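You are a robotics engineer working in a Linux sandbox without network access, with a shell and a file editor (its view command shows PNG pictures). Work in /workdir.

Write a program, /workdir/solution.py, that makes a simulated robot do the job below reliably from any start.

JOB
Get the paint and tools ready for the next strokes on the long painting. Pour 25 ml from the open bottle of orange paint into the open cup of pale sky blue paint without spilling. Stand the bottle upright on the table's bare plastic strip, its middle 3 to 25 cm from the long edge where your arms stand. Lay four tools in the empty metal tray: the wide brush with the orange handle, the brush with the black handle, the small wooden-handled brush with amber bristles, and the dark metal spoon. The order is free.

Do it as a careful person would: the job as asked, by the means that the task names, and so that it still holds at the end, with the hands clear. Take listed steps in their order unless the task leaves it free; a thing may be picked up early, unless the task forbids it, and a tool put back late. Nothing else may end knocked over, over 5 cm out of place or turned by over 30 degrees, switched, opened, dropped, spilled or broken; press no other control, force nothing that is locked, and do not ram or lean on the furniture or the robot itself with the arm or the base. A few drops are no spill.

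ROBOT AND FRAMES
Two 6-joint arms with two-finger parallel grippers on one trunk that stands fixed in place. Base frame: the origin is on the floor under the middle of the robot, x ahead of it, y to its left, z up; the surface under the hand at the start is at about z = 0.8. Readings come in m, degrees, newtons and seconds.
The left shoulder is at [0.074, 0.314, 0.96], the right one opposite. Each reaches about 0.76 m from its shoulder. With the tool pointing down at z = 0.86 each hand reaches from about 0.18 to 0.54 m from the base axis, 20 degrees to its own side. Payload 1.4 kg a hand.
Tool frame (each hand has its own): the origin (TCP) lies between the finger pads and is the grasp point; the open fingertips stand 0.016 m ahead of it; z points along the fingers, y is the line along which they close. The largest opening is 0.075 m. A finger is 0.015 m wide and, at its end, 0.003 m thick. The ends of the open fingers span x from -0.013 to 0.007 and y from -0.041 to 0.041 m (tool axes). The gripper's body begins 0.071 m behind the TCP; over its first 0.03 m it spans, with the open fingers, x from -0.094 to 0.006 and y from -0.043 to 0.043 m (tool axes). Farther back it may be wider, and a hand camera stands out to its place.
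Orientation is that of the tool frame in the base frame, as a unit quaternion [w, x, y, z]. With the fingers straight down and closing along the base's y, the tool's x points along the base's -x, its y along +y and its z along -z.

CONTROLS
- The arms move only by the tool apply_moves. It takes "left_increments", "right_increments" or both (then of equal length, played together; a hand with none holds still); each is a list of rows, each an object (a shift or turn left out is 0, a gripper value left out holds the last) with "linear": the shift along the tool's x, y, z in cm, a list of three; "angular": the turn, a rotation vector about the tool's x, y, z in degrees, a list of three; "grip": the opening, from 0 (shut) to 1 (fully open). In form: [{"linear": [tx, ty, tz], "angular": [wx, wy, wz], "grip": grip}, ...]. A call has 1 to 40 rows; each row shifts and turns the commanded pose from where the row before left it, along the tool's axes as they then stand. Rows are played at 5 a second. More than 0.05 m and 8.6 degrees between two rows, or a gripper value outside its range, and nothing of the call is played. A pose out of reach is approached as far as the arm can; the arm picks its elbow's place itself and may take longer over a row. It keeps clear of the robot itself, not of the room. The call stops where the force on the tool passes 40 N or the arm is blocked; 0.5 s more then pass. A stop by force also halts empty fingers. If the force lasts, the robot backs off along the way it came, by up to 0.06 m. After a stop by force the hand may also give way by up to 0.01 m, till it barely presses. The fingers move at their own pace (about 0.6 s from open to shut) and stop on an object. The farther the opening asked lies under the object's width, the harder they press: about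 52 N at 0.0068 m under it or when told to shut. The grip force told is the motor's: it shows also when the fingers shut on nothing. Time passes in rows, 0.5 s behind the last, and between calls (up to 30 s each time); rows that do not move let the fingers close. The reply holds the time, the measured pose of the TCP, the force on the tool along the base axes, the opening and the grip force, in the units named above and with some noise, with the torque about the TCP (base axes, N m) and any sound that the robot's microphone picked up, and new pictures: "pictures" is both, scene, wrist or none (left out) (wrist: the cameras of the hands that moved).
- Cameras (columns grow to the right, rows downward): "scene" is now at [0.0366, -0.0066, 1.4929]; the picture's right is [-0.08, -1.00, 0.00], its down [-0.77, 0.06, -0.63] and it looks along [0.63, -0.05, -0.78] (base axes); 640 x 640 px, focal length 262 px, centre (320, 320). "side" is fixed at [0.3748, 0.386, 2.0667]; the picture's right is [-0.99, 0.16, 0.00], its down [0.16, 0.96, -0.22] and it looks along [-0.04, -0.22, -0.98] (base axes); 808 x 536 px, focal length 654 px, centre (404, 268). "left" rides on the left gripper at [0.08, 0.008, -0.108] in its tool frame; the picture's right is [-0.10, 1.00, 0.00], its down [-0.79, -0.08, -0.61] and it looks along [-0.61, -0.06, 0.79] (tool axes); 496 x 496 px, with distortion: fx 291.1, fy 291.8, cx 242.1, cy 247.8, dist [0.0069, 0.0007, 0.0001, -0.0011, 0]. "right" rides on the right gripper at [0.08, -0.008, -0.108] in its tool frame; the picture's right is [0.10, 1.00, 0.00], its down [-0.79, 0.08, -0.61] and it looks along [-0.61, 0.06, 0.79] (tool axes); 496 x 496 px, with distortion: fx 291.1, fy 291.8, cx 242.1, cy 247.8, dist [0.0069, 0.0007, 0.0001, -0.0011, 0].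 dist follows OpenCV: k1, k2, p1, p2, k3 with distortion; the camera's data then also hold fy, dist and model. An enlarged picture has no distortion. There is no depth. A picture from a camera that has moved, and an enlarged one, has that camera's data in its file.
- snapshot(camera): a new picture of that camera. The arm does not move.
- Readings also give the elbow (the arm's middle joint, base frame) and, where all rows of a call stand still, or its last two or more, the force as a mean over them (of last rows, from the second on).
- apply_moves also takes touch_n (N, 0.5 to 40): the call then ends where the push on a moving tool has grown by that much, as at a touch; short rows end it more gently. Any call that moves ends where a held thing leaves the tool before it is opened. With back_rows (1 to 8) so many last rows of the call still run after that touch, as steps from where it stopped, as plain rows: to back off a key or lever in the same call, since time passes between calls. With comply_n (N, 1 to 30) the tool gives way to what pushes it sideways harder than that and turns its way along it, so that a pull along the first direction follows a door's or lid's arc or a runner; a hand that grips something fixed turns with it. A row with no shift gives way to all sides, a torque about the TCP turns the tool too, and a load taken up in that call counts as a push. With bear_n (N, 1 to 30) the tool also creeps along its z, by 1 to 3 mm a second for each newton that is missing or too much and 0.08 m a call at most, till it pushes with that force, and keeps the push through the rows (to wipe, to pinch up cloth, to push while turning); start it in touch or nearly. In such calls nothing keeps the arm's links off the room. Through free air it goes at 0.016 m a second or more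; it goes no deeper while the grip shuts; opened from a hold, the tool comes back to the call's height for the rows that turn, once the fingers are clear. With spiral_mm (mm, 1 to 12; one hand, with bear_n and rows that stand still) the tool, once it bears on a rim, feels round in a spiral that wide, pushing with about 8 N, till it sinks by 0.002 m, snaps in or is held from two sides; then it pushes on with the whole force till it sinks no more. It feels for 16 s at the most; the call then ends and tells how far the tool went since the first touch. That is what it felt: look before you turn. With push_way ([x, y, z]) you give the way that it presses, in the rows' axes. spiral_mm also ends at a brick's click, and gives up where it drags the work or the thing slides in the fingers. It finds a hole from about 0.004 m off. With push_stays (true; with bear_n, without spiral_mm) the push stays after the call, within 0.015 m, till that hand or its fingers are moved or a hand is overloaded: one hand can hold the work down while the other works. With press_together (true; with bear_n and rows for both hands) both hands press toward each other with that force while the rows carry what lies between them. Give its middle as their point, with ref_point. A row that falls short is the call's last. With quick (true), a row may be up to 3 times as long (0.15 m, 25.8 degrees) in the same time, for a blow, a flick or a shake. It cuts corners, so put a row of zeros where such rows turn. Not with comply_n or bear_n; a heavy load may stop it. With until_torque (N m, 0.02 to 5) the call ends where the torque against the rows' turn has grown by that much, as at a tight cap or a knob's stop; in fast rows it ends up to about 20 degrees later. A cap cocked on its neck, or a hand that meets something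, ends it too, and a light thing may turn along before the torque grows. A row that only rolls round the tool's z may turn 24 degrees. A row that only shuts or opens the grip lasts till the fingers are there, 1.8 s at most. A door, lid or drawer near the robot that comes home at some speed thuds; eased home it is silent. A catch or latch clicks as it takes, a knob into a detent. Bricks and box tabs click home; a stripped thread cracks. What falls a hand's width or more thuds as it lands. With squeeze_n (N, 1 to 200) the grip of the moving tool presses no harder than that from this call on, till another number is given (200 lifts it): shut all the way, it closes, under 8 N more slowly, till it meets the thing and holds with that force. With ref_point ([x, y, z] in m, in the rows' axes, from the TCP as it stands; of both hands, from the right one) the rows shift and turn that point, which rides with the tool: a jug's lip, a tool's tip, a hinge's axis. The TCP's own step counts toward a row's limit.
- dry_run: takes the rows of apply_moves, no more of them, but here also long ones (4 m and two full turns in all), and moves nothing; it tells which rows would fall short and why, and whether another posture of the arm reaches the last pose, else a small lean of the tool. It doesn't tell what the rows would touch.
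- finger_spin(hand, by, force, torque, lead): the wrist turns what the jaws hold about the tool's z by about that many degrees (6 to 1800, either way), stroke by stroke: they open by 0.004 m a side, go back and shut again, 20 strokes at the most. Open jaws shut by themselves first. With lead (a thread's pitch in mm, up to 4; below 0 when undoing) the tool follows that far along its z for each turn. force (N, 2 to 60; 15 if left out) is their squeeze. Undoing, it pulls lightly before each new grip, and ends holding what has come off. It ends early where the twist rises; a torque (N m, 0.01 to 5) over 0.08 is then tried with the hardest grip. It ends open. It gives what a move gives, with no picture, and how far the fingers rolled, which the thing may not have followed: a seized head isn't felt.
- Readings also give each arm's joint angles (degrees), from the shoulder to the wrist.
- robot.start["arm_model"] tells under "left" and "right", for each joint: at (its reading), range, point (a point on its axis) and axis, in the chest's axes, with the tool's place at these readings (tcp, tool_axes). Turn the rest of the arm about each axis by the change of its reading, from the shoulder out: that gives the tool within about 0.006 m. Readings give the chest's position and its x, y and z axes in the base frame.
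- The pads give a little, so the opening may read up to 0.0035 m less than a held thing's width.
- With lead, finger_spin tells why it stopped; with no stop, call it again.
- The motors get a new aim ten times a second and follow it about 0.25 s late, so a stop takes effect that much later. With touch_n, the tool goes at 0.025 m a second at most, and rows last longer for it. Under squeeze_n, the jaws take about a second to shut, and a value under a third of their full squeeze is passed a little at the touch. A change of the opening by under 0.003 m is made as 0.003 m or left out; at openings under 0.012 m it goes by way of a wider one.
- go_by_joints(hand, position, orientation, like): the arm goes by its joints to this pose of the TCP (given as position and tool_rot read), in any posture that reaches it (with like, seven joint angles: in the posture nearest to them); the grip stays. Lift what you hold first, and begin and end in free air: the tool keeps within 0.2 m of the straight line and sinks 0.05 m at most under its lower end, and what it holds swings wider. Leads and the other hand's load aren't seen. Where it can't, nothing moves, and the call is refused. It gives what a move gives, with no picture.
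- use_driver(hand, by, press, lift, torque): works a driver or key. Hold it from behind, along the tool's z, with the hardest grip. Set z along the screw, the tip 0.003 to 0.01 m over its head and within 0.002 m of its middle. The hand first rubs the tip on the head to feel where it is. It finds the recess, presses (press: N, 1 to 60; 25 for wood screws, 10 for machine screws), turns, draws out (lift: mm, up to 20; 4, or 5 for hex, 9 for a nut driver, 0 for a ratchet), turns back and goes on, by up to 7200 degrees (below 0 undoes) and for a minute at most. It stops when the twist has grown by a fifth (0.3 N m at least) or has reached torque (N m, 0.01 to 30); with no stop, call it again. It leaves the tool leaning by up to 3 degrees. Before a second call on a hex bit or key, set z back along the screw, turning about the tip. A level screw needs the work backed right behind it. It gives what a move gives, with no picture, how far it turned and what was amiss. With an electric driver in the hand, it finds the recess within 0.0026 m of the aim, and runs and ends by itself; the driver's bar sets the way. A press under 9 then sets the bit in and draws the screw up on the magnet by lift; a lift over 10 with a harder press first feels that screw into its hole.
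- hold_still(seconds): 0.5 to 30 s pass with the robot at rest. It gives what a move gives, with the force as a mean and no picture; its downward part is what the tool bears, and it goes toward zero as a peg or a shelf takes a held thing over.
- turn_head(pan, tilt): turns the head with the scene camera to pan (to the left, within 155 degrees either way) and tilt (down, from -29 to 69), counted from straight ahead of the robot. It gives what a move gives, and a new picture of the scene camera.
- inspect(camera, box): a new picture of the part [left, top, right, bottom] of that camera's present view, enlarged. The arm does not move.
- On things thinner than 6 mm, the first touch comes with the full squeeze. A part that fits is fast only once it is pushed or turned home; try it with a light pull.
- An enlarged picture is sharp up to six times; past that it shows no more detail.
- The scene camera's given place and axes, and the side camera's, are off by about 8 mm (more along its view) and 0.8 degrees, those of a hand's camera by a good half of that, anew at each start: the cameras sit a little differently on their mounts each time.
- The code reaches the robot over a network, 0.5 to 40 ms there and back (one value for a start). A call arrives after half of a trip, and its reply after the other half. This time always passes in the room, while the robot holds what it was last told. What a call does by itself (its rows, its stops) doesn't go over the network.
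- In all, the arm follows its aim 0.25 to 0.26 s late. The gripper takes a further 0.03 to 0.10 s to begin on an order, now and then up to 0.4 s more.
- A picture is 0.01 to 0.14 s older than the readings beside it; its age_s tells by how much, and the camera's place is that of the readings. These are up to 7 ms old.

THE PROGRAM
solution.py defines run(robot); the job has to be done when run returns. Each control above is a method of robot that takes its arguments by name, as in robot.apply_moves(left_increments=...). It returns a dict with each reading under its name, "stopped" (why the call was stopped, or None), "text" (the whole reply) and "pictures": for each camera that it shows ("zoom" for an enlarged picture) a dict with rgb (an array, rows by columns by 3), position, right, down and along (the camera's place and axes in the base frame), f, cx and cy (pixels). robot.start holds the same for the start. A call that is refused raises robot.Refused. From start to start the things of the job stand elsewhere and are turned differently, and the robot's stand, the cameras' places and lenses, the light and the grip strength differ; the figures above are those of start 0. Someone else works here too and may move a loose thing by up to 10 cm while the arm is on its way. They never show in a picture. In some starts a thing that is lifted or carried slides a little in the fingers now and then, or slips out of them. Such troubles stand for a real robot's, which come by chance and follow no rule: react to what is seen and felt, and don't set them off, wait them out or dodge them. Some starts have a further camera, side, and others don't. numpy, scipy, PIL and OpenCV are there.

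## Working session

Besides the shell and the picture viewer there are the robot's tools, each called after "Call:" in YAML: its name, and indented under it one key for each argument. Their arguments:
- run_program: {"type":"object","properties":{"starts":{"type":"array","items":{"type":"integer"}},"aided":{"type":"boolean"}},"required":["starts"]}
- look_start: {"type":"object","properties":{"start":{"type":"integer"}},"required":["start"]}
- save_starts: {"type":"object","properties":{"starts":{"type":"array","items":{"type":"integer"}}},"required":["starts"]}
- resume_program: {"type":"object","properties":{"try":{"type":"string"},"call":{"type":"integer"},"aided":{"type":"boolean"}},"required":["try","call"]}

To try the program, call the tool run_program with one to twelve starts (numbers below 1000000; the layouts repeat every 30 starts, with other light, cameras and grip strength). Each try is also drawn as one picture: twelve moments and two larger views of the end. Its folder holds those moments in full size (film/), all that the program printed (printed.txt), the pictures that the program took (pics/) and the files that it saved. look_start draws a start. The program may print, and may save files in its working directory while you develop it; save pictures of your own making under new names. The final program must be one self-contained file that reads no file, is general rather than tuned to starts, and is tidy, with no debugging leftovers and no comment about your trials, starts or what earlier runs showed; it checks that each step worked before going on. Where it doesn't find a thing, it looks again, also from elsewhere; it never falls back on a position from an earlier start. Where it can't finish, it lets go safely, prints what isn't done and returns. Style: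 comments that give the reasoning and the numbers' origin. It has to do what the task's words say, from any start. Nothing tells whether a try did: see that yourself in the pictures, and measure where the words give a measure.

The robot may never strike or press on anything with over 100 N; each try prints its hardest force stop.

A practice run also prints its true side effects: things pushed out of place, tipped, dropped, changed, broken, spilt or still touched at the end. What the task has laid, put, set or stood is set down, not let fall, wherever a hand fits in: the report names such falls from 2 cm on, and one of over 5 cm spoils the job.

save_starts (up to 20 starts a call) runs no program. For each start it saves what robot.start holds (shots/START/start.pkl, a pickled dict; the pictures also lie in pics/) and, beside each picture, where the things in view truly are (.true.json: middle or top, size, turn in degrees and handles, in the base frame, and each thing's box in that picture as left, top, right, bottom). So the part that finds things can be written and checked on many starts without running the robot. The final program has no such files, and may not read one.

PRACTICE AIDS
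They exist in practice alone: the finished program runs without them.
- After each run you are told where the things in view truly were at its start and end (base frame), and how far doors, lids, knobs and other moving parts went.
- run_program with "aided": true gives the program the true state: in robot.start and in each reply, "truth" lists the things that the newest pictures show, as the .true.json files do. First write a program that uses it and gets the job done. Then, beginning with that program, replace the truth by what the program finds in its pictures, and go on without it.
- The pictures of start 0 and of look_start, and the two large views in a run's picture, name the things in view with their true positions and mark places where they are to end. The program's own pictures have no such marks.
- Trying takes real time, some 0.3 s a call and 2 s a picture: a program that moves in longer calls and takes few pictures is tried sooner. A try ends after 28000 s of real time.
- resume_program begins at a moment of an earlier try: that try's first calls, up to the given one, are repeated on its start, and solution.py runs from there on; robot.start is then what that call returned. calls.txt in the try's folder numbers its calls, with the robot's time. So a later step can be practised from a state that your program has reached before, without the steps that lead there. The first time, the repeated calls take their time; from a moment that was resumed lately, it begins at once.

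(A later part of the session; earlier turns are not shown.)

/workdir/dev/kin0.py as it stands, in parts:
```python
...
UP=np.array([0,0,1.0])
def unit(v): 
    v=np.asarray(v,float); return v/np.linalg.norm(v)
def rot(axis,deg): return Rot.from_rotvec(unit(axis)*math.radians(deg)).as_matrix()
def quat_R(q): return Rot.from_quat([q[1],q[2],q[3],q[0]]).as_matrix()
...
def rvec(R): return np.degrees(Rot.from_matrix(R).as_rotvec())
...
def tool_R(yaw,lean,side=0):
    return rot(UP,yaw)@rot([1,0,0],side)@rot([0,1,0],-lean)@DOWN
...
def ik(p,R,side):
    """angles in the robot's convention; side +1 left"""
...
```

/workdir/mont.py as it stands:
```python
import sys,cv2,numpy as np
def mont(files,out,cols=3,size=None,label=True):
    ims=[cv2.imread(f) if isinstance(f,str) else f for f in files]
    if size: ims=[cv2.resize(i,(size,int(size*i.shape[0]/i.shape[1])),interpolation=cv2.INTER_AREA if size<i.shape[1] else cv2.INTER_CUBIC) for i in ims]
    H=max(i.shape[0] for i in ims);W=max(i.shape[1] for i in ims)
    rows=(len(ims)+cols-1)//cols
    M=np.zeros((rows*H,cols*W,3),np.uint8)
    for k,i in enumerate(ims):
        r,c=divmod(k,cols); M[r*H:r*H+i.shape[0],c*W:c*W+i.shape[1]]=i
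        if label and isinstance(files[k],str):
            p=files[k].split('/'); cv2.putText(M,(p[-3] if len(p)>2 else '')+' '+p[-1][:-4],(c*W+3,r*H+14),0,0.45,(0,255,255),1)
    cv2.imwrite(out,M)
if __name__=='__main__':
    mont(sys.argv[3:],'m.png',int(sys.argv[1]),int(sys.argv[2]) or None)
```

```bash
cd /workdir; cut -c1-190 runs/004_start1/printed.txt | head -56 | sed 's/None//;s/\[\]//'; ls runs/004_start1/pics/*.png
```

```text
t 1.4 tgt [ 0.4  -0.3   0.98] err mm [-1.3 -0.5 -3. ] ang [-0.13  0.6   0.22] F [7.0, -0.9, 2.5]  [0.0, 15.6, 0.0, 86.6, 68.4, 90.1, -0.2] 
t 2.1 tgt [ 0.4  -0.3   0.98] err mm [-1.3 -0.4 -2.9] ang [-0.02  0.6   0.23] F [3.6, -1.2, 0.7]  [0.0, 15.5, 0.0, 86.6, 68.5, 90.0, -0.2] 
t 2.9 tgt [ 0.4  -0.3   0.98] err mm [-1.4 -0.4 -2.9] ang [-0.02  0.6   0.23] F [2.9, -1.5, 0.4]  [0.0, 15.5, 0.0, 86.6, 68.5, 90.0, -0.2] 
t 3.6 tgt [ 0.4  -0.3   0.98] err mm [-1.4 -0.3 -2.9] ang [-0.02  0.6   0.23] F [2.0, 0.0, -0.5]  [0.0, 15.5, 0.0, 86.6, 68.5, 90.0, -0.2] 
t 4.4 tgt [ 0.4   -0.3    0.979] err mm [-1.1 -0.4 -1.9] ang [-0.02  0.6   0.23] F [1.9, 0.0, -0.2]  [0.0, 15.6, 0.0, 86.6, 68.4, 90.0, -0.2] 
t 5.1 tgt [ 0.4   -0.3    0.978] err mm [-0.6 -0.5 -1.1] ang [-0.02  0.36  0.23] F [3.1, -0.7, 1.2]  [0.0, 15.6, 0.0, 86.6, 68.3, 90.0, -0.2] 
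t 5.8 tgt [ 0.4   -0.3    0.977] err mm [-0.1 -0.5 -0.6] ang [-0.02  0.24  0.23] F [0.3, 0.6, 0.1]  [0.0, 15.6, 0.0, 86.7, 68.0, 90.0, -0.2] 
t 6.6 tgt [ 0.4   -0.3    0.976] err mm [ 0.3 -0.5  0.4] ang [-0.02  0.24  0.23] F [3.6, -0.3, 2.1]  [0.0, 15.5, 0.0, 86.8, 67.9, 90.0, -0.2] 
t 7.3 tgt [ 0.4   -0.3    0.975] err mm [ 0.8 -0.6  0. ] ang [-0.01  0.13  0.11] F [3.5, 0.4, 0.9]  [-0.1, 15.6, 0.0, 87.1, 67.5, 90.0, -0.2] 
t 8.1 tgt [ 0.4   -0.3    0.974] err mm [ 0.6 -0.6 -0.6] ang [-0.02  0.24  0.23] F [3.8, -0.3, 1.2]  [-0.1, 15.5, 0.0, 87.5, 67.2, 90.0, -0.2] 
t 8.8 tgt [ 0.4   -0.299  0.974] err mm [ 0.6 -1.6 -0.6] ang [-0.02  0.24  0.23] F [2.9, -1.3, 1.0]  [-0.1, 15.5, 0.0, 87.5, 67.2, 90.0, -0.2] 
t 9.6 tgt [ 0.4   -0.298  0.974] err mm [ 0.2 -2.  -0.5] ang [-0.02  0.24  0.23] F [2.4, -0.4, 0.9]  [0.0, 15.5, 0.0, 87.5, 67.2, 90.0, -0.1] 
t 10.3 tgt [ 0.4   -0.297  0.974] err mm [ 0.4 -2.3 -0.6] ang [-0.02  0.24  0.23] F [2.4, -2.1, 1.4]  [0.2, 15.5, 0.0, 87.5, 67.2, 90.0, 0.0] 
t 11.1 tgt [ 0.4   -0.296  0.974] err mm [ 0.3 -2.5 -0.8] ang [-0.02  0.24  0.23] F [2.2, 0.1, 0.5]  [0.3, 15.5, 0.0, 87.5, 67.2, 90.0, 0.0] 
t 11.8 tgt [ 0.4   -0.295  0.974] err mm [ 0.2 -2.2 -0.7] ang [-0.03  0.24  0.34] F [2.5, -0.3, 1.7]  [0.5, 15.5, 0.0, 87.5, 67.2, 90.0, 0.2] 
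t 12.6 tgt [ 0.4   -0.294  0.974] err mm [ 0.3 -2.1 -0.8] ang [-0.03  0.24  0.34] F [3.5, -0.9, 0.3]  [0.6, 15.5, 0.0, 87.5, 67.2, 90.0, 0.3] 
t 14.1 tgt [ 0.5 -0.3  1. ] err mm [ 2.3  1.1 -4.1] ang [ 0.25  0.59 -0.03] F [7.2, 0.2, 2.8]  [0.1, 11.2, 0.0, 94.7, 34.7, 89.9, 0.2] 
t 15.9 tgt [ 0.55 -0.15  1.  ] err mm [-0.4 -1.   6.2] ang [ 0.54 -0.35  0.01] F [-0.4, -0.8, 0.9]  [17.4, 12.7, 0.0, 103.6, 3.2, 91.7, 1.5] 
t 17.6 tgt [ 0.5  -0.1   1.05] err mm [ 2.2 -0.3 -3. ] ang [ 0.05  0.77 -0.57] F [2.6, 0.8, 1.6]  [21.6, 2.2, 0.0, 132.5, -44.2, 82.3, 0.4] 
t 21.3 tgt [ 0.5  -0.1   1.05] err mm [0.3 0.7 4.4] ang [-0.38 -0.34  0.13] F [-0.7, 0.8, 2.1]  [14.0, 9.7, 0.0, 135.3, -55.1, 73.9, 89.5] 
t 22.1 tgt [ 0.5  -0.1   1.05] err mm [0.4 0.8 5.5] ang [-0.39 -0.54  0.02] F [-0.2, 0.9, 2.6]  [14.0, 9.7, 0.0, 135.3, -55.3, 73.9, 89.8] 
t 22.9 tgt [ 0.5  -0.1   1.05] err mm [0.6 0.1 5. ] ang [-0.33 -0.78  0.09] F [-0.9, 0.3, 3.0]  [13.8, 9.9, 0.0, 135.4, -55.8, 73.8, 90.1] 
t 23.6 tgt [ 0.5  -0.1   1.05] err mm [0.6 0.1 5.3] ang [-0.14 -0.63  0.12] F [-0.1, 0.6, 1.6]  [13.9, 9.9, 0.0, 135.4, -55.8, 73.8, 90.5] 
t 24.4 tgt [ 0.5  -0.1   1.05] err mm [0.6 0.1 5.5] ang [-0.02 -0.63  0.08] F [-0.2, 1.1, 1.4]  [13.9, 9.9, 0.0, 135.4, -55.8, 73.8, 90.9] 
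t 25.1 tgt [ 0.5  -0.1   1.05] err mm [0.6 0.  5.4] ang [-0.28 -0.78  0.08] F [0.8, 0.7, 1.6]  [13.9, 9.9, 0.0, 135.4, -55.8, 73.8, 90.9] 
t 25.8 tgt [ 0.5  -0.1   1.05] err mm [0.5 0.2 4.2] ang [-0.34 -0.57  0.01] F [-2.9, 0.0, 1.3]  [13.9, 10.1, 0.0, 135.4, -55.8, 73.8, 91.3] 
t 26.6 tgt [ 0.5  -0.1   1.05] err mm [0.7 0.1 3.8] ang [-0.42 -0.74  0.08] F [0.7, 0.0, 3.6]  [13.9, 10.4, 0.0, 135.5, -56.4, 73.8, 91.6] 
t 27.3 tgt [ 0.5  -0.1   1.05] err mm [0.8 0.  4. ] ang [-0.24 -0.77  0.08] F [-0.5, 0.5, 1.6]  [13.8, 10.4, 0.0, 135.5, -56.4, 73.8, 92.0] 
t 28.1 tgt [ 0.5  -0.1   1.05] err mm [0.4 0.2 3.7] ang [-0.11 -0.58  0.08] F [-0.1, -0.1, 0.2]  [13.9, 10.4, 0.0, 135.6, -56.4, 73.8, 92.4] 
t 28.8 tgt [ 0.5  -0.1   1.05] err mm [0.5 0.  3.7] ang [-0.37 -0.73  0.08] F [-0.5, 0.6, 1.5]  [13.9, 10.4, 0.0, 135.6, -56.4, 73.8, 92.4] 
t 29.6 tgt [ 0.5  -0.1   1.05] err mm [ 0.1 -0.1  2.7] ang [-0.08 -0.4   0.08] F [0.5, 1.0, 2.1]  [13.9, 10.4, 0.0, 135.8, -56.5, 73.8, 92.4] 
t 30.3 tgt [ 0.5  -0.1   1.05] err mm [0.  0.2 2.4] ang [ 0.13 -0.21  0.08] F [-0.6, -0.4, 1.4]  [13.9, 10.4, 0.0, 135.8, -56.5, 73.8, 92.0] 
t 31.0 tgt [ 0.5  -0.1   1.05] err mm [ 0.1 -0.2  2.3] ang [ 0.26 -0.15  0.08] F [-0.2, 1.1, 0.4]  [13.8, 10.4, 0.0, 135.8, -56.4, 73.8, 91.8] 
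t 31.8 tgt [ 0.5  -0.1   1.05] err mm [ 0.1 -0.3  2.3] ang [ 0.54 -0.    0.13] F [0.8, 0.5, 0.7]  [13.8, 10.4, 0.0, 135.8, -56.5, 73.8, 91.5] 
t 32.5 tgt [ 0.5  -0.1   1.05] err mm [-0.2  0.9 -0.3] ang [0.21 0.22 0.2 ] F [1.4, 0.2, 1.2]  [14.0, 10.4, 0.0, 135.8, -56.0, 73.8, 90.7] 
t 33.3 tgt [ 0.5  -0.1   1.05] err mm [ 0.2  0.1 -0.1] ang [0.27 0.31 0.02] F [1.3, 0.5, 0.0]  [13.9, 10.3, 0.0, 135.8, -56.1, 73.8, 90.4] 
t 34.0 tgt [ 0.5  -0.1   1.05] err mm [ 0.1  0.3 -0.4] ang [0.44 0.43 0.09] F [1.4, -0.5, 0.8]  [13.9, 10.4, 0.0, 135.8, -56.1, 73.8, 90.1] 
t 34.8 tgt [ 0.5  -0.1   1.05] err mm [-0.1  0.1 -1.8] ang [0.13 0.36 0.09] F [3.6, 0.9, -2.3]  [13.9, 10.3, 0.0, 135.8, -55.8, 73.8, 89.3] 
t 35.5 tgt [ 0.5  -0.1   1.05] err mm [ 0.   0.  -2.1] ang [0.34 0.55 0.08] F [-0.6, 0.3, -0.8]  [13.9, 10.3, 0.0, 135.8, -55.8, 73.8, 89.0] 
t 36.2 tgt [ 0.5  -0.1   1.05] err mm [ 0.1  0.1 -2.6] ang [0.32 0.51 0.12] F [0.3, 0.6, -1.3]  [13.9, 10.3, 0.0, 135.8, -55.8, 73.8, 88.5] 
t 40.2 tgt [ 0.4  -0.3   0.98] err mm [-0.9 -1.1  0.9] ang [ 0.04 -0.44 -0.46] F [-1.5, -0.8, -0.8]  [-0.3, 14.6, 0.0, 86.9, 68.1, 89.9, 0.2] 
t 42.1 tgt [ 0.35 -0.42  0.85] err mm [-2.9  2.8  5.2] ang [-0.34 -0.69  0.  ] F [-1.8, 0.8, 1.0]  [-19.5, 22.3, 0.0, 106.9, 50.1, 90.1, -19.5] 
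t 42.9 tgt [ 0.35  -0.42   0.835] err mm [-1.1  2.   4.3] ang [-0.23 -0.46  0.  ] F [0.0, 0.5, 1.5]  [-19.5, 24.5, 0.0, 107.8, 47.2, 90.0, -19.5] 
t 43.6 tgt [ 0.35  -0.42   0.832] err mm [0.4 1.3 4.5] ang [-0.34 -0.57  0.  ] F [-2.2, 0.5, 2.7]  [-19.5, 25.0, 0.0, 107.8, 46.6, 90.0, -19.5] 
t 44.4 tgt [ 0.35  -0.42   0.829] err mm [0.2 1.7 4.5] ang [-0.23 -0.46  0.  ] F [1.1, 0.3, 1.4]  [-19.5, 25.3, 0.0, 108.1, 46.0, 90.0, -19.5] 
t 45.1 tgt [ 0.35  -0.42   0.826] err mm [0.9 0.9 4.5] ang [-0.23 -0.57  0.  ] F [-0.1, -0.1, 1.7]  [-19.5, 25.8, 0.0, 108.1, 45.5, 90.0, -19.5] 
t 45.9 tgt [ 0.35  -0.42   0.823] err mm [1.5 1.3 4. ] ang [-0.34 -0.57  0.  ] F [-0.2, -0.1, 3.1]  [-19.4, 26.1, 0.0, 108.4, 44.8, 90.0, -19.5] 
t 46.6 tgt [ 0.35 -0.42  0.82] err mm [1.7 0.6 3.6] ang [-0.23 -0.46  0.  ] F [-1.4, 1.7, 2.7]  [-19.6, 26.7, 0.0, 108.5, 44.2, 90.0, -19.5] 
t 47.4 tgt [ 0.35  -0.42   0.817] err mm [1.9 0.8 3.7] ang [-0.23 -0.57  0.  ] F [0.1, -0.2, 2.1]  [-19.5, 27.0, 0.0, 108.8, 43.6, 90.0, -19.5] 
t 48.1 tgt [ 0.35  -0.42   0.814] err mm [2.4 0.8 4.5] ang [-0.34 -0.69  0.  ] F [-0.3, -0.6, 2.0]  [-19.5, 27.3, 0.0, 109.0, 43.0, 90.0, -19.5] 
t 48.8 tgt [ 0.35  -0.42   0.811] err mm [1.5 1.  5.1] ang [-0.34 -0.57  0.  ] F [-0.9, 1.0, 3.2]  [-19.5, 27.5, 0.0, 109.3, 42.6, 90.1, -19.5] 
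t 49.6 tgt [ 0.35  -0.42   0.808] err mm [1.4 0.7 7.9] ang [-0.34 -0.57  0.  ] F [0.8, 0.8, 4.1]  [-19.6, 27.5, 0.0, 109.3, 42.5, 90.1, -19.5] 
t 50.3 tgt [ 0.35  -0.42   0.805] err mm [ 1.4  0.7 10.8] ang [-0.34 -0.57  0.  ] F [-0.8, 1.3, 6.3]  [-19.6, 27.5, 0.0, 109.3, 42.5, 90.1, -19.5] 
t 51.1 tgt [ 0.35  -0.42   0.802] err mm [ 1.4  0.6 13.7] ang [-0.34 -0.57  0.  ] F [0.2, 0.5, 7.5]  [-19.6, 27.5, 0.0, 109.3, 42.5, 90.1, -19.5] 
t 51.8 tgt [ 0.35  -0.42   0.799] err mm [ 1.4  0.6 16.6] ang [-0.34 -0.57  0.  ] F [-0.1, 1.1, 9.6]  [-19.6, 27.5, 0.0, 109.3, 42.5, 90.1, -19.6] 
t 52.6 tgt [ 0.35  -0.42   0.796] err mm [ 1.6  0.5 19.3] ang [-0.34 -0.57  0.  ] F [1.4, 0.4, 10.5]  [-19.6, 27.5, 0.0, 109.4, 42.4, 90.1, -19.6] 
runs/004_start1/pics/000_left.png
runs/004_start1/pics/000_right.png
runs/004_start1/pics/000_scene.png
runs/004_start1/pics/000_side.png
runs/004_start1/pics/019_right.png
runs/004_start1/pics/019_scene.png
runs/004_start1/pics/020_right.png
runs/004_start1/pics/020_scene.png
runs/004_start1/pics/021_right.png
runs/004_start1/pics/021_scene.png
runs/004_start1/pics/022_zoom.png
runs/004_start1/pics/023_zoom.png
runs/004_start1/pics/024_right.png
runs/004_start1/pics/024_scene.png
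runs/004_start1/pics/025_zoom.png
runs/004_start1/pics/050_right.png
```

```bash
cd /workdir; python3 mont.py 3 640 runs/004_start1/pics/02[235]_zoom.png runs/004_start1/pics/020_right.png runs/004_start1/pics/024_scene.png runs/004_start1/pics/050_right.png
```

```text
(no output)
```

View /workdir/m.png

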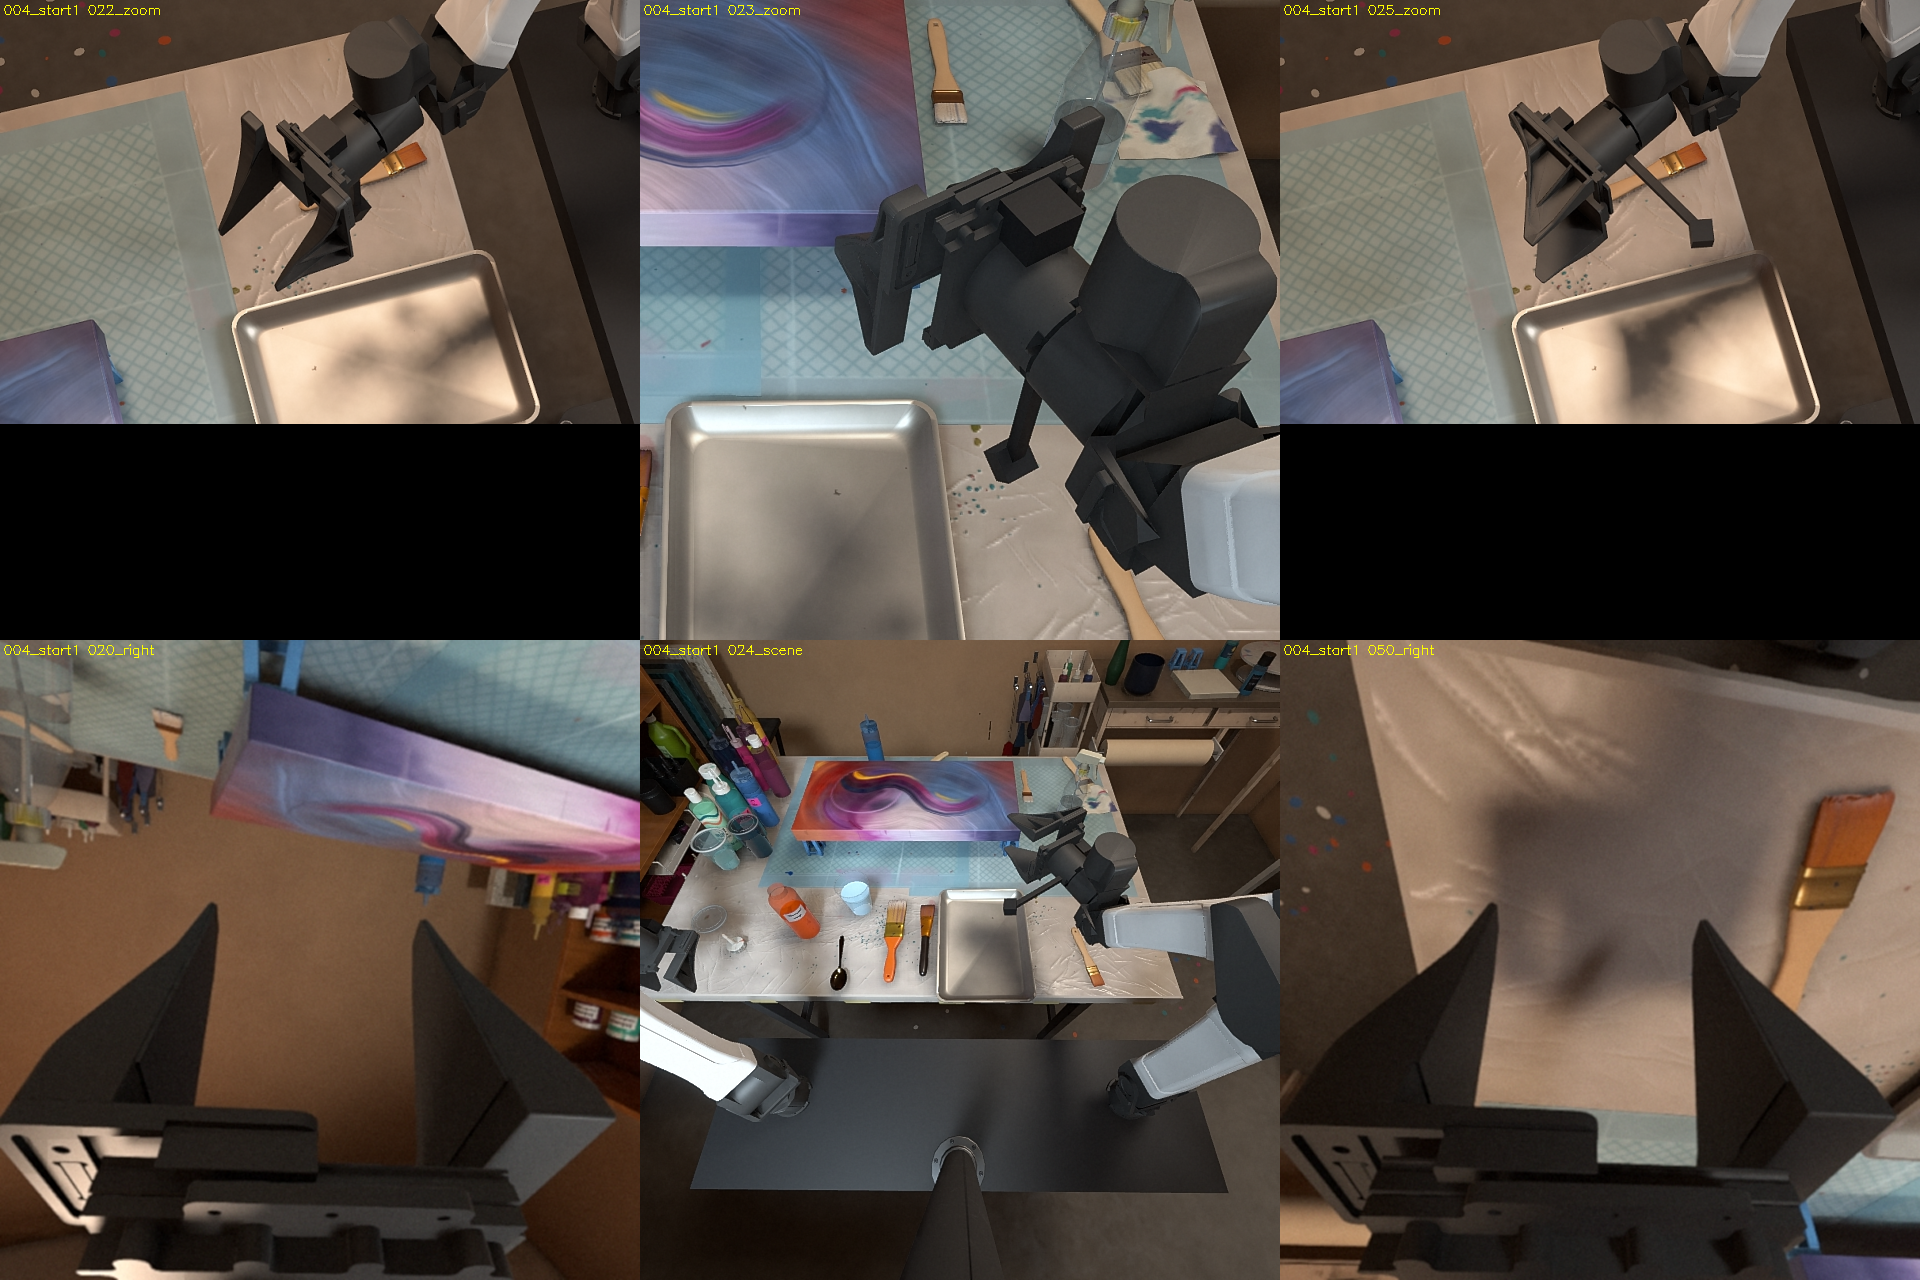

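```bash
cd /workdir; cat > dev/feas.py <<'E'
from kin0 import *
LO=np.array([-148,-88,2,-88,2,-118]);HI=np.array([173,118,175,88,178,118])
def margin(p,R,side):
    q=ik(p,R,side)
    if q is None: return -99
    return min(np.min(q-LO),np.min(HI-q))
def grip_pts(w):
    P=[]
    for t in np.linspace(0,1,7):
        z=0.016-0.078*t
        for x in np.linspace(-0.013-0.078*t,0.007,5):
            for y in (w/2,w/2+0.003+0.045*t):
                P+=[(x,y,z),(x,-y,z)]
    for x in np.linspace(-0.094,0.006,5):
        for y in np.linspace(-w/2-0.048,w/2+0.048,7):
            for z in (-0.071,-0.09): P.append((x,y,z))
    for z in (-0.11,-0.14,-0.17,-0.2):
        for a in range(0,360,45): P.append((-0.044+0.035*math.cos(math.radians(a)),0.035*math.sin(math.radians(a)),z))
    for x in (0.07,0.10):
        for y in (-0.02,0.02):
            for z in (-0.10,-0.135): P.append((x,y,z))
    return np.array(P)
def pose(cup,psi,sig,tau,lean=65,hg=0.085,clear=0.025):
    R0=tool_R(psi-sig,lean); u=np.array([math.cos(math.radians(psi)),math.sin(math.radians(psi)),0]); v=np.cross(UP,u)
    T=rot(v,tau); lip=np.array([cup[0],cup[1],0.894+clear])-0.01*u
    return lip-T@(UP*(0.158-hg)+0.018*u),T@R0
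if __name__=='__main__':
  G=grip_pts(0.06)
  for cup in [(0.45,0.21),(0.47,0.156),(0.52,0.26),(0.594,0.293),(0.557,0.179)]:
    print(cup,' cols sigma',list(range(15,-91,-15)))
    for psi in range(15,-121,-15):
        s=''
        for sig in range(15,-91,-15):
            m=99;c=1
            for tau in (45,60,70,80,88):
                p,R=pose(cup,psi,sig,tau); m=min(m,margin(p,R,1))
                if tau>=60:
                    X=G@R.T+p; d=np.hypot(np.maximum(np.hypot(X[:,0]-cup[0],X[:,1]-cup[1])-0.04,0),np.maximum(X[:,2]-0.894,0)); c=min(c,d.min())
            s+=f' {m:4.0f}/{c*1000:<3.0f}'
        print(f'{psi:5d}',s)
E
cd dev; python3 feas.py
```

```text
(0.45, 0.21)  cols sigma [15, 0, -15, -30, -45, -60, -75, -90]
   15     3/14    -5/22   -15/14   -28/6    -99/0    -99/0    -99/0    -99/0  
    0    -4/14    -7/22   -13/14   -20/6    -31/0    -46/0    -99/0    -99/0  
  -15   -10/14    -8/22    -8/14   -12/6    -18/0    -29/0    -43/0    -59/0  
  -30   -13/14    -7/22    -3/14    -1/6     -4/0    -11/0    -26/0    -47/0  
  -45   -15/14    -4/22     5/14    11/6     15/0     14/0      1/0    -37/0  
  -60   -15/14     0/22    14/14    26/6     37/0     26/0     13/0      1/0  
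  -75   -12/14     6/22    23/14    41/6     39/0     32/0     24/0      3/0  
  -90    -7/14    13/22    33/14    49/6     41/0     32/0     26/0     -2/0  
 -105    -3/14    12/22    23/14    30/6     31/0     31/0     23/0     -5/0  
 -120   -11/14    -2/22     7/14    14/6     17/0     20/0     22/0     -6/0  
(0.47, 0.156)  cols sigma [15, 0, -15, -30, -45, -60, -75, -90]
   15     0/14   -11/22   -32/14   -99/6    -99/0    -99/0    -99/0    -99/0  
    0    -9/14   -15/22   -26/14   -99/6    -99/0    -99/0    -99/0    -99/0  
  -15   -16/14   -17/22   -20/14   -27/6    -99/0    -99/0    -99/0    -99/0  
  -30   -23/14   -16/22   -13/14   -13/6    -18/0    -27/0    -44/0    -66/0  
  -45   -28/14   -14/22    -5/14     0/6      2/0     -2/0    -17/0    -50/0  
  -60   -99/14    -9/22     5/14    16/6     25/0     26/0     13/0    -23/0  
  -75   -99/14    -3/22    15/14    32/6     41/0     29/0     19/0     12/0  
  -90   -23/14     4/22    26/14    47/6     47/0     40/0     34/0      5/0  
 -105   -14/14    13/22    31/14    37/6     37/0     36/0     32/0      1/0  
 -120   -99/14     5/22    15/14    21/6     22/0     25/0     27/0     -0/0  
(0.52, 0.26)  cols sigma [15, 0, -15, -30, -45, -60, -75, -90]
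   15   -18/14   -99/22   -99/14   -99/6    -99/0    -99/0    -99/0    -99/0  
    0   -99/14   -99/22   -99/14   -99/6    -99/0    -99/0    -99/0    -99/0  
  -15   -99/14   -99/22   -99/14   -27/6    -33/0    -99/0    -99/0    -99/0  
  -30   -99/14   -99/22   -14/14    -6/6     -4/0     -8/0    -24/0    -60/0  
  -45   -99/14   -23/22    -2/14    11/6     21/0     26/0     12/0    -24/0  
  -60   -99/14   -12/22    10/14    28/6     41/0     29/0     19/0     13/0  
  -75   -99/14    -3/22    21/14    44/6     47/0     40/0     34/0      9/0  
  -90   -99/14     7/22    32/14    38/6     38/0     36/0     34/0      6/0  
 -105   -99/14    -1/22    16/14    21/6     23/0     25/0     27/0      4/0  
 -120   -99/14   -99/22     0/14     6/6     10/0     15/0     22/0      5/0  
(0.594, 0.293)  cols sigma [15, 0, -15, -30, -45, -60, -75, -90]
   15   -99/14   -99/22   -99/14   -99/6    -99/0    -99/0    -99/0    -99/0  
    0   -99/14   -99/22   -99/14   -99/6    -99/0    -99/0    -99/0    -99/0  
  -15   -99/14   -99/22   -99/14   -99/6    -99/0    -99/0    -99/0    -99/0  
  -30   -99/14   -99/22   -99/14   -99/6    -99/0    -99/0    -99/0    -99/0  
  -45   -99/14   -99/22   -99/14   -99/6     16/0     26/0     13/0      4/0  
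  -60   -99/14   -99/22   -99/14    20/6     42/0     33/0     25/0     20/0  
  -75   -99/14   -99/22     4/14    38/6     49/0     45/0     39/0     19/0  
  -90   -99/14   -99/22    20/14    33/6     33/0     32/0     32/0     17/0  
 -105   -99/14   -99/22   -99/14    17/6     19/0     22/0     26/0     16/0  
 -120   -99/14   -99/22   -99/14     2/6      7/0     13/0     21/0     17/0  
(0.557, 0.179)  cols sigma [15, 0, -15, -30, -45, -60, -75, -90]
   15   -99/14   -99/22   -99/14   -99/6    -99/0    -99/0    -99/0    -99/0  
    0   -99/14   -99/22   -99/14   -99/6    -99/0    -99/0    -99/0    -99/0  
  -15   -99/14   -99/22   -99/14   -99/6    -99/0    -99/0    -99/0    -99/0  
  -30   -99/14   -99/22   -99/14   -99/6    -99/0    -99/0    -99/0    -99/0  
  -45   -99/14   -99/22   -99/14   -99/6     -7/0     -4/0    -15/0    -99/0  
  -60   -99/14   -99/22   -99/14     8/6     25/0     27/0     14/0      5/0  
  -75   -99/14   -99/22     1/14    28/6     43/0     34/0     26/0     20/0  
  -90   -99/14   -99/22    16/14    44/6     47/0     44/0     38/0     15/0  
 -105   -99/14   -99/22    24/14    30/6     31/0     31/0     31/0     13/0  
 -120   -99/14   -99/22     4/14    15/6     17/0     21/0     25/0     12/0  
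```

```bash
cd /workdir; cat > dev/arm0.py <<'E'
np.set_printoptions(precision=4,suppress=True,linewidth=200)
def proj(p,X):
    d=np.array(X)-p['position']; z=d@p['along']
    return np.array([p['cx']+p['f']*(d@p['right'])/z,p['cy']+p['f']*(d@p['down'])/z])
def zoom(robot,cam,pic,X,size):
    u=proj(pic,X); H,W=pic['rgb'].shape[:2]
    x=int(np.clip(u[0]-size/2,0,W-size));y=int(np.clip(u[1]-size/2,0,H-size))
    return robot.inspect(camera=cam,box=[x,y,x+size,y+size])['pictures']['zoom']
class Arm:
    def __init__(s,robot,h):
        s.robot=robot;s.h=h;s.side=1 if h=='left' else -1
        s.read(robot.start); s.cp,s.cR=s.p.copy(),s.R.copy()
    def read(s,r):
        s.r=r;s.p=np.array(r[s.h+'_position']);s.R=quat_R(r[s.h+'_tool_rot']);s.w=r[s.h+'_grip_width']
    def play(s,poses,grip=None,**k):
        rows=[]
        for p,R in poses:
            rows.append({'linear':[float(x) for x in s.cR.T@(p-s.cp)*100],'angular':[float(x) for x in rvec(s.cR.T@R)]})
            if grip is not None: rows[-1]['grip']=grip
            s.cp,s.cR=p.copy(),R.copy()
        for i in range(0,len(rows),40):
            kk=dict(k)
            if i+40<len(rows): kk.pop('pictures',None)
            r=s.robot.apply_moves(**{s.h+'_increments':rows[i:i+40]},**kk); s.read(r)
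            bad=[(x,r[x]) for x in r if 'reach' in x or 'sound' in x]
            if r['stopped'] or bad: print('!!',r['stopped'],bad)
            if r['stopped'] or any('reach' in x for x in r): s.cp,s.cR=s.p.copy(),s.R.copy(); break
        return r
    def go(s,p,R,step=0.025,ang=6,**k):
        p=np.array(p,float); rv=Rot.from_matrix(s.cR.T@R).as_rotvec()
        n=max(1,math.ceil(np.linalg.norm(p-s.cp)/step),math.ceil(math.degrees(np.linalg.norm(rv))/ang))
        r=s.play([(s.cp+(p-s.cp)*t,s.cR@Rot.from_rotvec(rv*t).as_matrix()) for t in np.arange(1,n+1)/n],**k)
        print(s.h,'t',r['time'],'tgt',p,'err',((s.p-p)*1000).round(1),rvec(s.R@R.T).round(1),'F',r[s.h+'_force'],'q',r[s.h+'_joint angles'],'w',s.w)
        return r
    def settle(s,p,R,n=2,**k):
        for i in range(n):
            r=s.go(s.cp+(p-s.p)*0.8,Rot.from_rotvec(np.radians(rvec(R@s.R.T))*0.6).as_matrix()@s.cR,**(k if i==n-1 else {}))
        return r
E
cat > dev/exp1.py <<'E'
def pose(cup,psi,sig,tau,lean=65,hg=0.08,clear=0.035):
    R0=tool_R(psi-sig,lean); u=np.array([math.cos(math.radians(psi)),math.sin(math.radians(psi)),0]); v=np.cross(UP,u)
    T=rot(v,tau); lip=np.array([cup[0],cup[1],0.894+clear])-0.012*u
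    return lip-T@(UP*(0.158-hg)+0.018*u),T@R0
def run(robot):
    th={t['name']:t for t in robot.start['truth']}
    sc=robot.start['pictures']['scene']; sd=robot.start['pictures']['side']
    L=Arm(robot,'left');Rr=Arm(robot,'right')
    b=np.array(th['orange squeeze bottle']['centre']);c=np.array(th['sky blue paint cup']['centre'])
    # gripper views
    P=np.array([0.42,-0.15,1.1]); d=unit(P-sc['position'])
    z=unit(np.cross(UP,d)+0.9*np.cross(d,np.cross(UP,d))); 
    x=d; R=np.array([x,np.cross(z,x),z]).T
    print(ik(P,R,-1),ik(P,R@rot(UP,90),-1),ik(P,R@rot(UP,-90),-1))
    R=tool_R(30,90); P=np.array([0.5,0.0,1.1])
    Rr.go([0.4,-0.3,0.98],tool_R(0,20)); Rr.go(P,R,grip=0.8)
    zoom(robot,'side',sd,P-0.06*R[:,2],140)
    Rr.go(P,R@rot(UP,80)); zoom(robot,'side',sd,P-0.06*R[:,2],140)
    Rr.go(P,R@rot(UP,-100)); zoom(robot,'side',sd,P-0.06*R[:,2],140)
    Rr.go(P,R,grip=1)
    Ro=tool_R(70,55); Po=np.array([c[0]-0.07,c[1]-0.2,0.97])
    Rr.go(Po,Ro); ro=Rr.settle(Po,Ro,pictures='wrist')['pictures']['right']
    zoom(robot,'right',ro,c,124)
    yaw=math.degrees(math.atan2(b[1]-0.3,b[0]-0.06)); R=tool_R(yaw,65); g=np.array([b[0],b[1],0.88])
    L.go(L.p+UP*0.08,L.R)
    L.go(g-0.09*R[:,2]+UP*0.06,R,pictures='wrist')
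    L.go(g-0.09*R[:,2],R); L.settle(g-0.09*R[:,2],R,pictures='wrist')
    L.go(g-0.05*R[:,2],R); L.settle(g-0.05*R[:,2],R,pictures='wrist')
    L.go(g,R,step=0.01); L.settle(g,R,pictures='both')
    r=L.play([(L.cp,L.cR)]*6,grip=0,squeeze_n=30,pictures='wrist'); print(r['text'])
    L.go(g+UP*0.1,R,step=0.015,pictures='both')
    psi,sig=-85,-20
    p,R=pose(c,psi,sig,40); L.go(p+UP*0.07,R,ang=3,pictures='both')
    p,R=pose(c,psi,sig,55); L.go(p,R,ang=3,step=0.01); L.settle(p,R,pictures='both')
    zoom(robot,'right',ro,c+UP*0.03,200)
    off=L.cp-p
    for tau in range(58,82,2):
        p,R=pose(c,psi,sig,tau); L.go(p+off,R,ang=1); robot.hold_still(seconds=1)
        zoom(robot,'right',ro,c+UP*0.03,200)
    zoom(robot,'scene',sc,c+UP*0.03,140);robot.snapshot(camera='left')
    for i in range(3):
        robot.hold_still(seconds=3); zoom(robot,'right',ro,c+UP*0.03,200)
    p,R=pose(c,psi,sig,50); L.go(p+off,R,ang=3);zoom(robot,'right',ro,c,124);zoom(robot,'scene',sc,c+UP*0.03,140)
E
cat dev/kin0.py dev/arm0.py dev/exp1.py > solution.py
```

```text
(no output)
```

Call:
run_program:
  starts: [1]
  aided: true

```text
start 1: the program ran to its end; ended at 98 s after 77 calls; force stops 0; side effects: bottle orange tipped; spilled 205 ml or g; bottle orange is still touched; something was spilt; picture: runs/005_start1/film.png
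truly, at the start (base frame, m): orange squeeze bottle middle [0.45, 0.386, 0.879], turned -46.0 degrees; sky blue paint cup middle [0.52, 0.26, 0.847], turned -90.0 degrees; bare front strip top [0.41, 0.131, 0.8], turned -90.0 degrees; wide orange brush middle [0.421, 0.165, 0.809], turned 0.0 degrees; metal drip tray middle [0.409, -0.057, 0.811], turned -179.0 degrees; black mop brush middle [0.421, 0.086, 0.81], turned 0.0 degrees; small amber brush middle [0.377, -0.305, 0.804], turned -168.0 degrees; old spoon middle [0.355, 0.287, 0.803], turned 8.0 degrees; orange nozzle tip middle [0.4, 0.55, 0.851], turned -90.0 degrees; orange nozzle cap middle [0.4, 0.55, 0.826], turned -90.0 degrees; sky blue cup lid middle [0.48, 0.65, 0.803], turned -90.0 degrees; canvas riser middle [0.73, -0.142, 0.83], turned -76.0 degrees; aqua cup lid middle [0.673, 0.663, 0.886], turned 10.0 degrees; aqua paint cup middle [0.673, 0.663, 0.843], turned 10.0 degrees
truly, at the end (base frame, m): orange squeeze bottle middle [0.454, 0.423, 0.835], turned -163.0 degrees; sky blue paint cup middle [0.52, 0.26, 0.847], turned -90.0 degrees; bare front strip top [0.41, 0.131, 0.8], turned -90.0 degrees; wide orange brush middle [0.421, 0.165, 0.809], turned 0.0 degrees; metal drip tray middle [0.409, -0.057, 0.811], turned -179.0 degrees; black mop brush middle [0.421, 0.086, 0.81], turned 0.0 degrees; small amber brush middle [0.377, -0.305, 0.804], turned -168.0 degrees; old spoon middle [0.355, 0.287, 0.803], turned 8.0 degrees; orange nozzle tip middle [0.4, 0.55, 0.851], turned -90.0 degrees; orange nozzle cap middle [0.4, 0.55, 0.826], turned -90.0 degrees; canvas riser middle [0.726, 0.424, 0.83], turned -90.0 degrees; sky blue cup lid middle [0.48, 0.65, 0.803], turned -90.0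 degrees; viridian paint cup middle [0.719, 0.581, 0.849], turned -50.0 degrees; viridian cup lid middle [0.719, 0.582, 0.898], turned -50.0 degrees; canvas riser middle [0.73, -0.142, 0.83], turned -76.0 degrees; aqua paint cup middle [0.673, 0.663, 0.843], turned 10.0 degrees
truly, parts that move: teal nozzle tip turns from 0 (shut) to 130 (open) degrees: -0 at the start, -0 to -0 on the way, -0 at the end
.3] q [-9.9, 19.2, 0.0, 89.9, 44.7, 64.9, -67.3] w 0.0411
left t 49.2 tgt [0.5125 0.3459 0.899 ] err [33.8 -4.4 45.6] [  1.2 -10.6  -2. ] F [-1.2, -2.2, 9.0] q [-2.4, 24.1, 0.0, 88.4, 38.6, 82.5, -78.2] w 0.0333
left t 50.1 tgt [0.4854 0.3494 0.8625] err [51.8 -1.2 49.8] [  3.  -14.2  -3.6] F [-0.2, -1.8, 5.9] q [-2.9, 25.7, 0.0, 92.5, 35.6, 83.4, -79.4] w 0.0333
left t 50.9 tgt [0.4657 0.3476 0.8519] err [12.1  6.   6.8] [ 2.7 -2.6 -1.1] F [2.2, 0.9, 2.3] q [-4.1, 29.8, 0.0, 94.4, 45.6, 83.6, -76.4] w 0.0333
left t 54.1 tgt [0.4655 0.349  0.8558] err [-3.3  2.1 -8.7] [-0.1  1.6  0.1] F [1.6, 0.4, -1.3] q [-3.1, 22.7, 0.0, 109.7, 30.8, 85.3, -77.6] w 0.0329
left t 56.6 tgt [0.4655 0.3499 0.8585] err [ -4.2  -1.6 -11.7] [-0.9  1.4 -0. ] F [1.9, -0.3, -3.2] q [-2.2, 22.7, 0.0, 110.0, 30.7, 86.6, -77.3] w 0.0329
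left t 59.3 tgt [0.4654 0.3506 0.8612] err [ -7.    0.3 -13.7] [-1.2  2.1  0.1] F [4.3, 1.6, -3.8] q [-1.8, 22.6, 0.0, 109.9, 31.4, 88.5, -77.3] w 0.0329
left t 61.8 tgt [0.4653 0.3513 0.8639] err [ -6.5   0.1 -14.5] [-0.8  2.   0. ] F [2.4, 1.1, -4.1] q [-0.8, 22.6, 0.0, 109.9, 31.4, 91.0, -77.2] w 0.0329
left t 64.6 tgt [0.4653 0.3519 0.8666] err [ -6.7   0.1 -14.1] [-0.6  2.1 -0.2] F [-0.6, 1.0, -2.7] q [0.0, 22.6, 0.0, 109.6, 32.0, 93.2, -77.2] w 0.0329
left t 67.3 tgt [0.4652 0.3524 0.8694] err [ -5.9   0.9 -13.1] [-0.4  2.  -0.3] F [-0.8, 0.7, -2.8] q [0.8, 22.6, 0.0, 109.2, 32.6, 95.5, -77.2] w 0.0329
left t 69.8 tgt [0.4652 0.3528 0.8721] err [ -4.    1.8 -11.7] [-0.2  1.3 -0.3] F [1.3, 1.2, -2.8] q [1.5, 22.5, 0.0, 108.8, 32.7, 97.8, -77.2] w 0.0329
left t 72.3 tgt [0.4652 0.3531 0.8749] err [ -4.    0.6 -10.3] [-0.1  1.4 -0.1] F [0.1, 0.8, -0.5] q [2.4, 22.6, 0.0, 108.3, 33.5, 100.0, -76.8] w 0.0329
left t 75.1 tgt [0.4652 0.3533 0.8777] err [-3.7  1.6 -9.4] [-0.2  1.2 -0.1] F [1.2, 1.0, -1.6] q [3.1, 22.5, 0.0, 108.0, 33.9, 101.9, -76.7] w 0.0329
left t 77.6 tgt [0.4652 0.3534 0.8805] err [-3.5  1.7 -9.3] [-0.3  0.9 -0.3] F [-0.7, 1.1, -1.0] q [3.8, 22.5, 0.0, 107.9, 34.0, 103.9, -76.7] w 0.0329
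left t 80.1 tgt [0.4652 0.3534 0.8833] err [-2.1  2.  -6. ] [ 0.1  0.6 -0.1] F [-4.1, 0.6, -1.2] q [4.7, 22.5, 0.0, 107.2, 34.7, 106.6, -76.2] w 0.0329
left t 82.6 tgt [0.4652 0.3533 0.8861] err [-1.5  1.9 -4.1] [-0.   0.5 -0.2] F [-4.9, 1.5, -1.1] q [5.5, 22.6, 0.0, 106.6, 35.5, 108.6, -76.2] w 0.0326
left t 97.6 tgt [0.4659 0.3447 0.8455] err [3.4 6.3 2.9] [ 2.6 -0.4  0.3] F [-0.1, -2.0, 0.5] q [-5.5, 22.3, 0.0, 110.1, 28.8, 79.3, -78.0] w 0.0326
```

```bash
cd /workdir; cut -c1-190 runs/005_start1/printed.txt | head -52 | grep -v "^right_\|^chest"; ls runs/005_start1/pics/*.png | xargs -n1 basename | tr '\n' ' '
```

```text
[  18.3509    3.4786  159.5069 -104.6233   72.6673  -29.5959] [   5.6245   11.6127  152.6861 -108.8517   61.9891   67.925 ] [  21.8647   25.1239  154.8219 -121.0645   75.6674 -121.4975]
right t 1.4 tgt [ 0.4  -0.3   0.98] err [-0.1  0.2 -0.3] [-0.2  0.5  0.1] F [0.8, -0.5, -0.9] q [0.1, 6.3, 0.0, 97.8, 56.4, 90.2, -0.1] w 0.0751
right t 4.9 tgt [0.5 0.  1.1] err [-0.8 -1.1  0.2] [-0.   0.7 -0. ] F [-2.3, -2.1, 2.2] q [36.1, 6.8, 0.0, 114.4, -30.6, 96.1, 0.4] w 0.0599
right t 8.3 tgt [0.5 0.  1.1] err [-1.   0.6  6.8] [-0.2 -0.7 -0.1] F [0.3, 0.0, 2.5] q [29.7, 9.2, 0.0, 119.9, -39.6, 89.8, 79.5] w 0.0599
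right t 14.9 tgt [0.5 0.  1.1] err [ 0.5 -0.1  8. ] [ 0.7 -0.2  0.2] F [0.4, -0.6, 2.9] q [42.7, 12.7, 0.0, 119.3, -42.7, 102.5, -99.7] w 0.0599
right t 18.9 tgt [0.5 0.  1.1] err [ 0.3  1.1 -8.7] [-0.8  0.6 -0. ] F [1.8, 2.3, 0.1] q [36.4, 7.9, 0.0, 114.9, -31.9, 96.4, -0.3] w 0.0751
right t 21.4 tgt [0.45 0.06 0.97] err [-0.7 -1.5  1.5] [ 0.3 -0.1 -0.3] F [-3.7, -3.6, -1.4] q [35.9, 24.3, 0.0, 91.1, 14.3, 62.9, -20.8] w 0.0751
right t 22.1 tgt [0.4506 0.0612 0.9688] err [-0.4 -1.3  2.3] [ 0.4 -0.3 -0.3] F [-4.2, -3.9, -1.4] q [36.0, 24.7, 0.0, 90.6, 14.5, 62.9, -21.0] w 0.0751
right t 22.9 tgt [0.4504 0.0613 0.9679] err [ 0.2 -1.9  2.5] [ 0.2 -0.2 -0.4] F [-8.3, -4.4, -2.3] q [35.9, 25.0, 0.0, 90.1, 15.2, 62.8, -21.2] w 0.0751
left t 24.3 tgt [0.2561 0.593  0.9672] err [ 0.2 -1.  -8. ] [-0.7  0.6  0.1] F [-0.1, -1.0, -2.1] q [-50.3, 24.0, 0.0, 80.2, 76.1, 90.6, -50.1] w 0.0751
left t 27.4 tgt [0.3703 0.3684 0.978 ] err [ 0.9  1.6 -0. ] [0.1 0.4 0. ] F [4.0, -0.5, 3.3] q [-12.7, -33.1, 0.0, 150.7, -2.2, 89.8, -0.2] w 0.0751
left t 28.6 tgt [0.3703 0.3684 0.918 ] err [ 1.6 -0.8  2. ] [ 0.3 -0.2 -0.2] F [-0.8, 1.6, 4.0] q [-12.2, -24.8, 0.0, 162.2, -22.6, 90.1, -0.1] w 0.0751
left t 29.3 tgt [0.3691 0.3691 0.9165] err [ 1.3 -0.6  1.5] [ 0.2 -0.2 -0.2] F [0.4, 0.2, 0.6] q [-12.4, -24.9, 0.0, 162.4, -22.6, 90.0, -0.1] w 0.0751
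left t 30.1 tgt [0.3691 0.3691 0.9165] err [ 1.2 -0.5  1.2] [ 0.3 -0.2 -0.3] F [-1.4, -1.0, 0.7] q [-12.4, -24.8, 0.0, 162.5, -22.7, 90.0, -0.1] w 0.0751
left t 31.0 tgt [0.4057 0.3762 0.9011] err [-3.7 -0.7 -4.6] [-0.   0.3 -0. ] F [-4.4, -1.6, 0.8] q [-12.4, -9.4, 0.0, 159.2, -34.4, 90.1, -0.1] w 0.0751
left t 31.8 tgt [0.4087 0.3768 0.9048] err [-0.5 -1.  -1.6] [ 0.2 -0.2 -0.1] F [-2.3, -0.6, 0.1] q [-12.2, -9.4, 0.0, 157.8, -33.8, 90.2, 0.0] w 0.0751
left t 32.5 tgt [0.4068 0.3772 0.9032] err [ 1.1 -0.4  0. ] [ 0.3 -0.4 -0.2] F [0.2, -1.4, -0.5] q [-12.4, -9.4, 0.0, 157.8, -33.8, 90.1, -0.1] w 0.0751
left t 34.1 tgt [0.45  0.386 0.88 ] err [-1.4 -1.  -3.1] [-0.   0.4 -0. ] F [-5.4, -1.9, 1.5] q [-12.3, 6.4, 0.0, 150.8, -41.8, 90.2, 0.0] w 0.0751
left t 34.8 tgt [0.4511 0.3868 0.8825] err [-0.6 -0.7 -3.8] [ 0.1  0.4 -0. ] F [-4.3, -0.9, 1.9] q [-12.4, 6.4, 0.0, 150.4, -41.6, 90.2, 0.0] w 0.0751
left t 35.6 tgt [0.4507 0.3867 0.8835] err [-0.1 -1.1 -4.6] [0.1 0.5 0. ] F [0.4, 0.1, -1.2] q [-12.3, 6.4, 0.0, 150.4, -41.6, 90.2, 0.0] w 0.0751
time: 38.1
left_position: [0.4507, 0.3862, 0.8792]
left_tool_rot: [0.533, -0.092, 0.839, 0.059]
left_force: [-0.9, -0.7, 0.2]
left_mean force: [-0.49, -0.37, -0.13]
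left_moment: [0.01, -0.07, 0.03]
left_grip_width: 0.0592
left_grip_force: 26.0
left_joint angles: [-12.4, 6.4, 0.0, 150.4, -41.7, 90.2, 0.0]
left_elbow: [0.1081, 0.3108, 1.2221]
left joints allow a turn about the tool's z of: [120.0, -120.0]
head pan, tilt: [0.3, 62.9]
left t 40.2 tgt [0.45  0.386 0.98 ] err [ -9.2  -2.8 -25.9] [-0.8  4.5  0. ] F [-3.8, -0.4, -5.7] q [-12.2, -9.8, 0.0, 139.2, -9.8, 90.4, 0.0] w 0.0592
!! stopped in row 26 (left hand): the held thing left the tool; the commanded pose is now the measured one []
left t 46.5 tgt [0.5134 0.3356 0.9508] err [-4.8  8.7 10.2] [-4.2 -4.6  9.1] F [-2.3, -1.5, -0.3] q [-9.9, 19.2, 0.0, 89.9, 44.7, 64.9, -67.3] w 0.0411
left t 49.2 tgt [0.5125 0.3459 0.899 ] err [33.8 -4.4 45.6] [  1.2 -10.6  -2. ] F [-1.2, -2.2, 9.0] q [-2.4, 24.1, 0.0, 88.4, 38.6, 82.5, -78.2] w 0.0333
left t 50.1 tgt [0.4854 0.3494 0.8625] err [51.8 -1.2 49.8] [  3.  -14.2  -3.6] F [-0.2, -1.8, 5.9] q [-2.9, 25.7, 0.0, 92.5, 35.6, 83.4, -79.4] w 0.0333
left t 50.9 tgt [0.4657 0.3476 0.8519] err [12.1  6.   6.8] [ 2.7 -2.6 -1.1] F [2.2, 0.9, 2.3] q [-4.1, 29.8, 0.0, 94.4, 45.6, 83.6, -76.4] w 0.0333
left t 54.1 tgt [0.4655 0.349  0.8558] err [-3.3  2.1 -8.7] [-0.1  1.6  0.1] F [1.6, 0.4, -1.3] q [-3.1, 22.7, 0.0, 109.7, 30.8, 85.3, -77.6] w 0.0329
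left t 56.6 tgt [0.4655 0.3499 0.8585] err [ -4.2  -1.6 -11.7] [-0.9  1.4 -0. ] F [1.9, -0.3, -3.2] q [-2.2, 22.7, 0.0, 110.0, 30.7, 86.6, -77.3] w 0.0329
left t 59.3 tgt [0.4654 0.3506 0.8612] err [ -7.    0.3 -13.7] [-1.2  2.1  0.1] F [4.3, 1.6, -3.8] q [-1.8, 22.6, 0.0, 109.9, 31.4, 88.5, -77.3] w 0.0329
000_left.png 000_right.png 000_scene.png 000_side.png 003_zoom.png 006_zoom.png 009_zoom.png 014_right.png 015_zoom.png 017_left.png 021_left.png 024_left.png 028_left.png 028_scene.png 029_left.png 030_left.png 030_scene.png 031_left.png 031_scene.png 034_left.png 034_scene.png 035_zoom.png 038_zoom.png 042_zoom.png 045_zoom.png 049_zoom.png 052_zoom.png 056_zoom.png 059_zoom.png 063_zoom.png 066_zoom.png 070_zoom.png 073_zoom.png 077_zoom.png 078_zoom.png 079_left.png 082_zoom.png 084_zoom.png 087_zoom.png 089_zoom.png 090_zoom.png 
```

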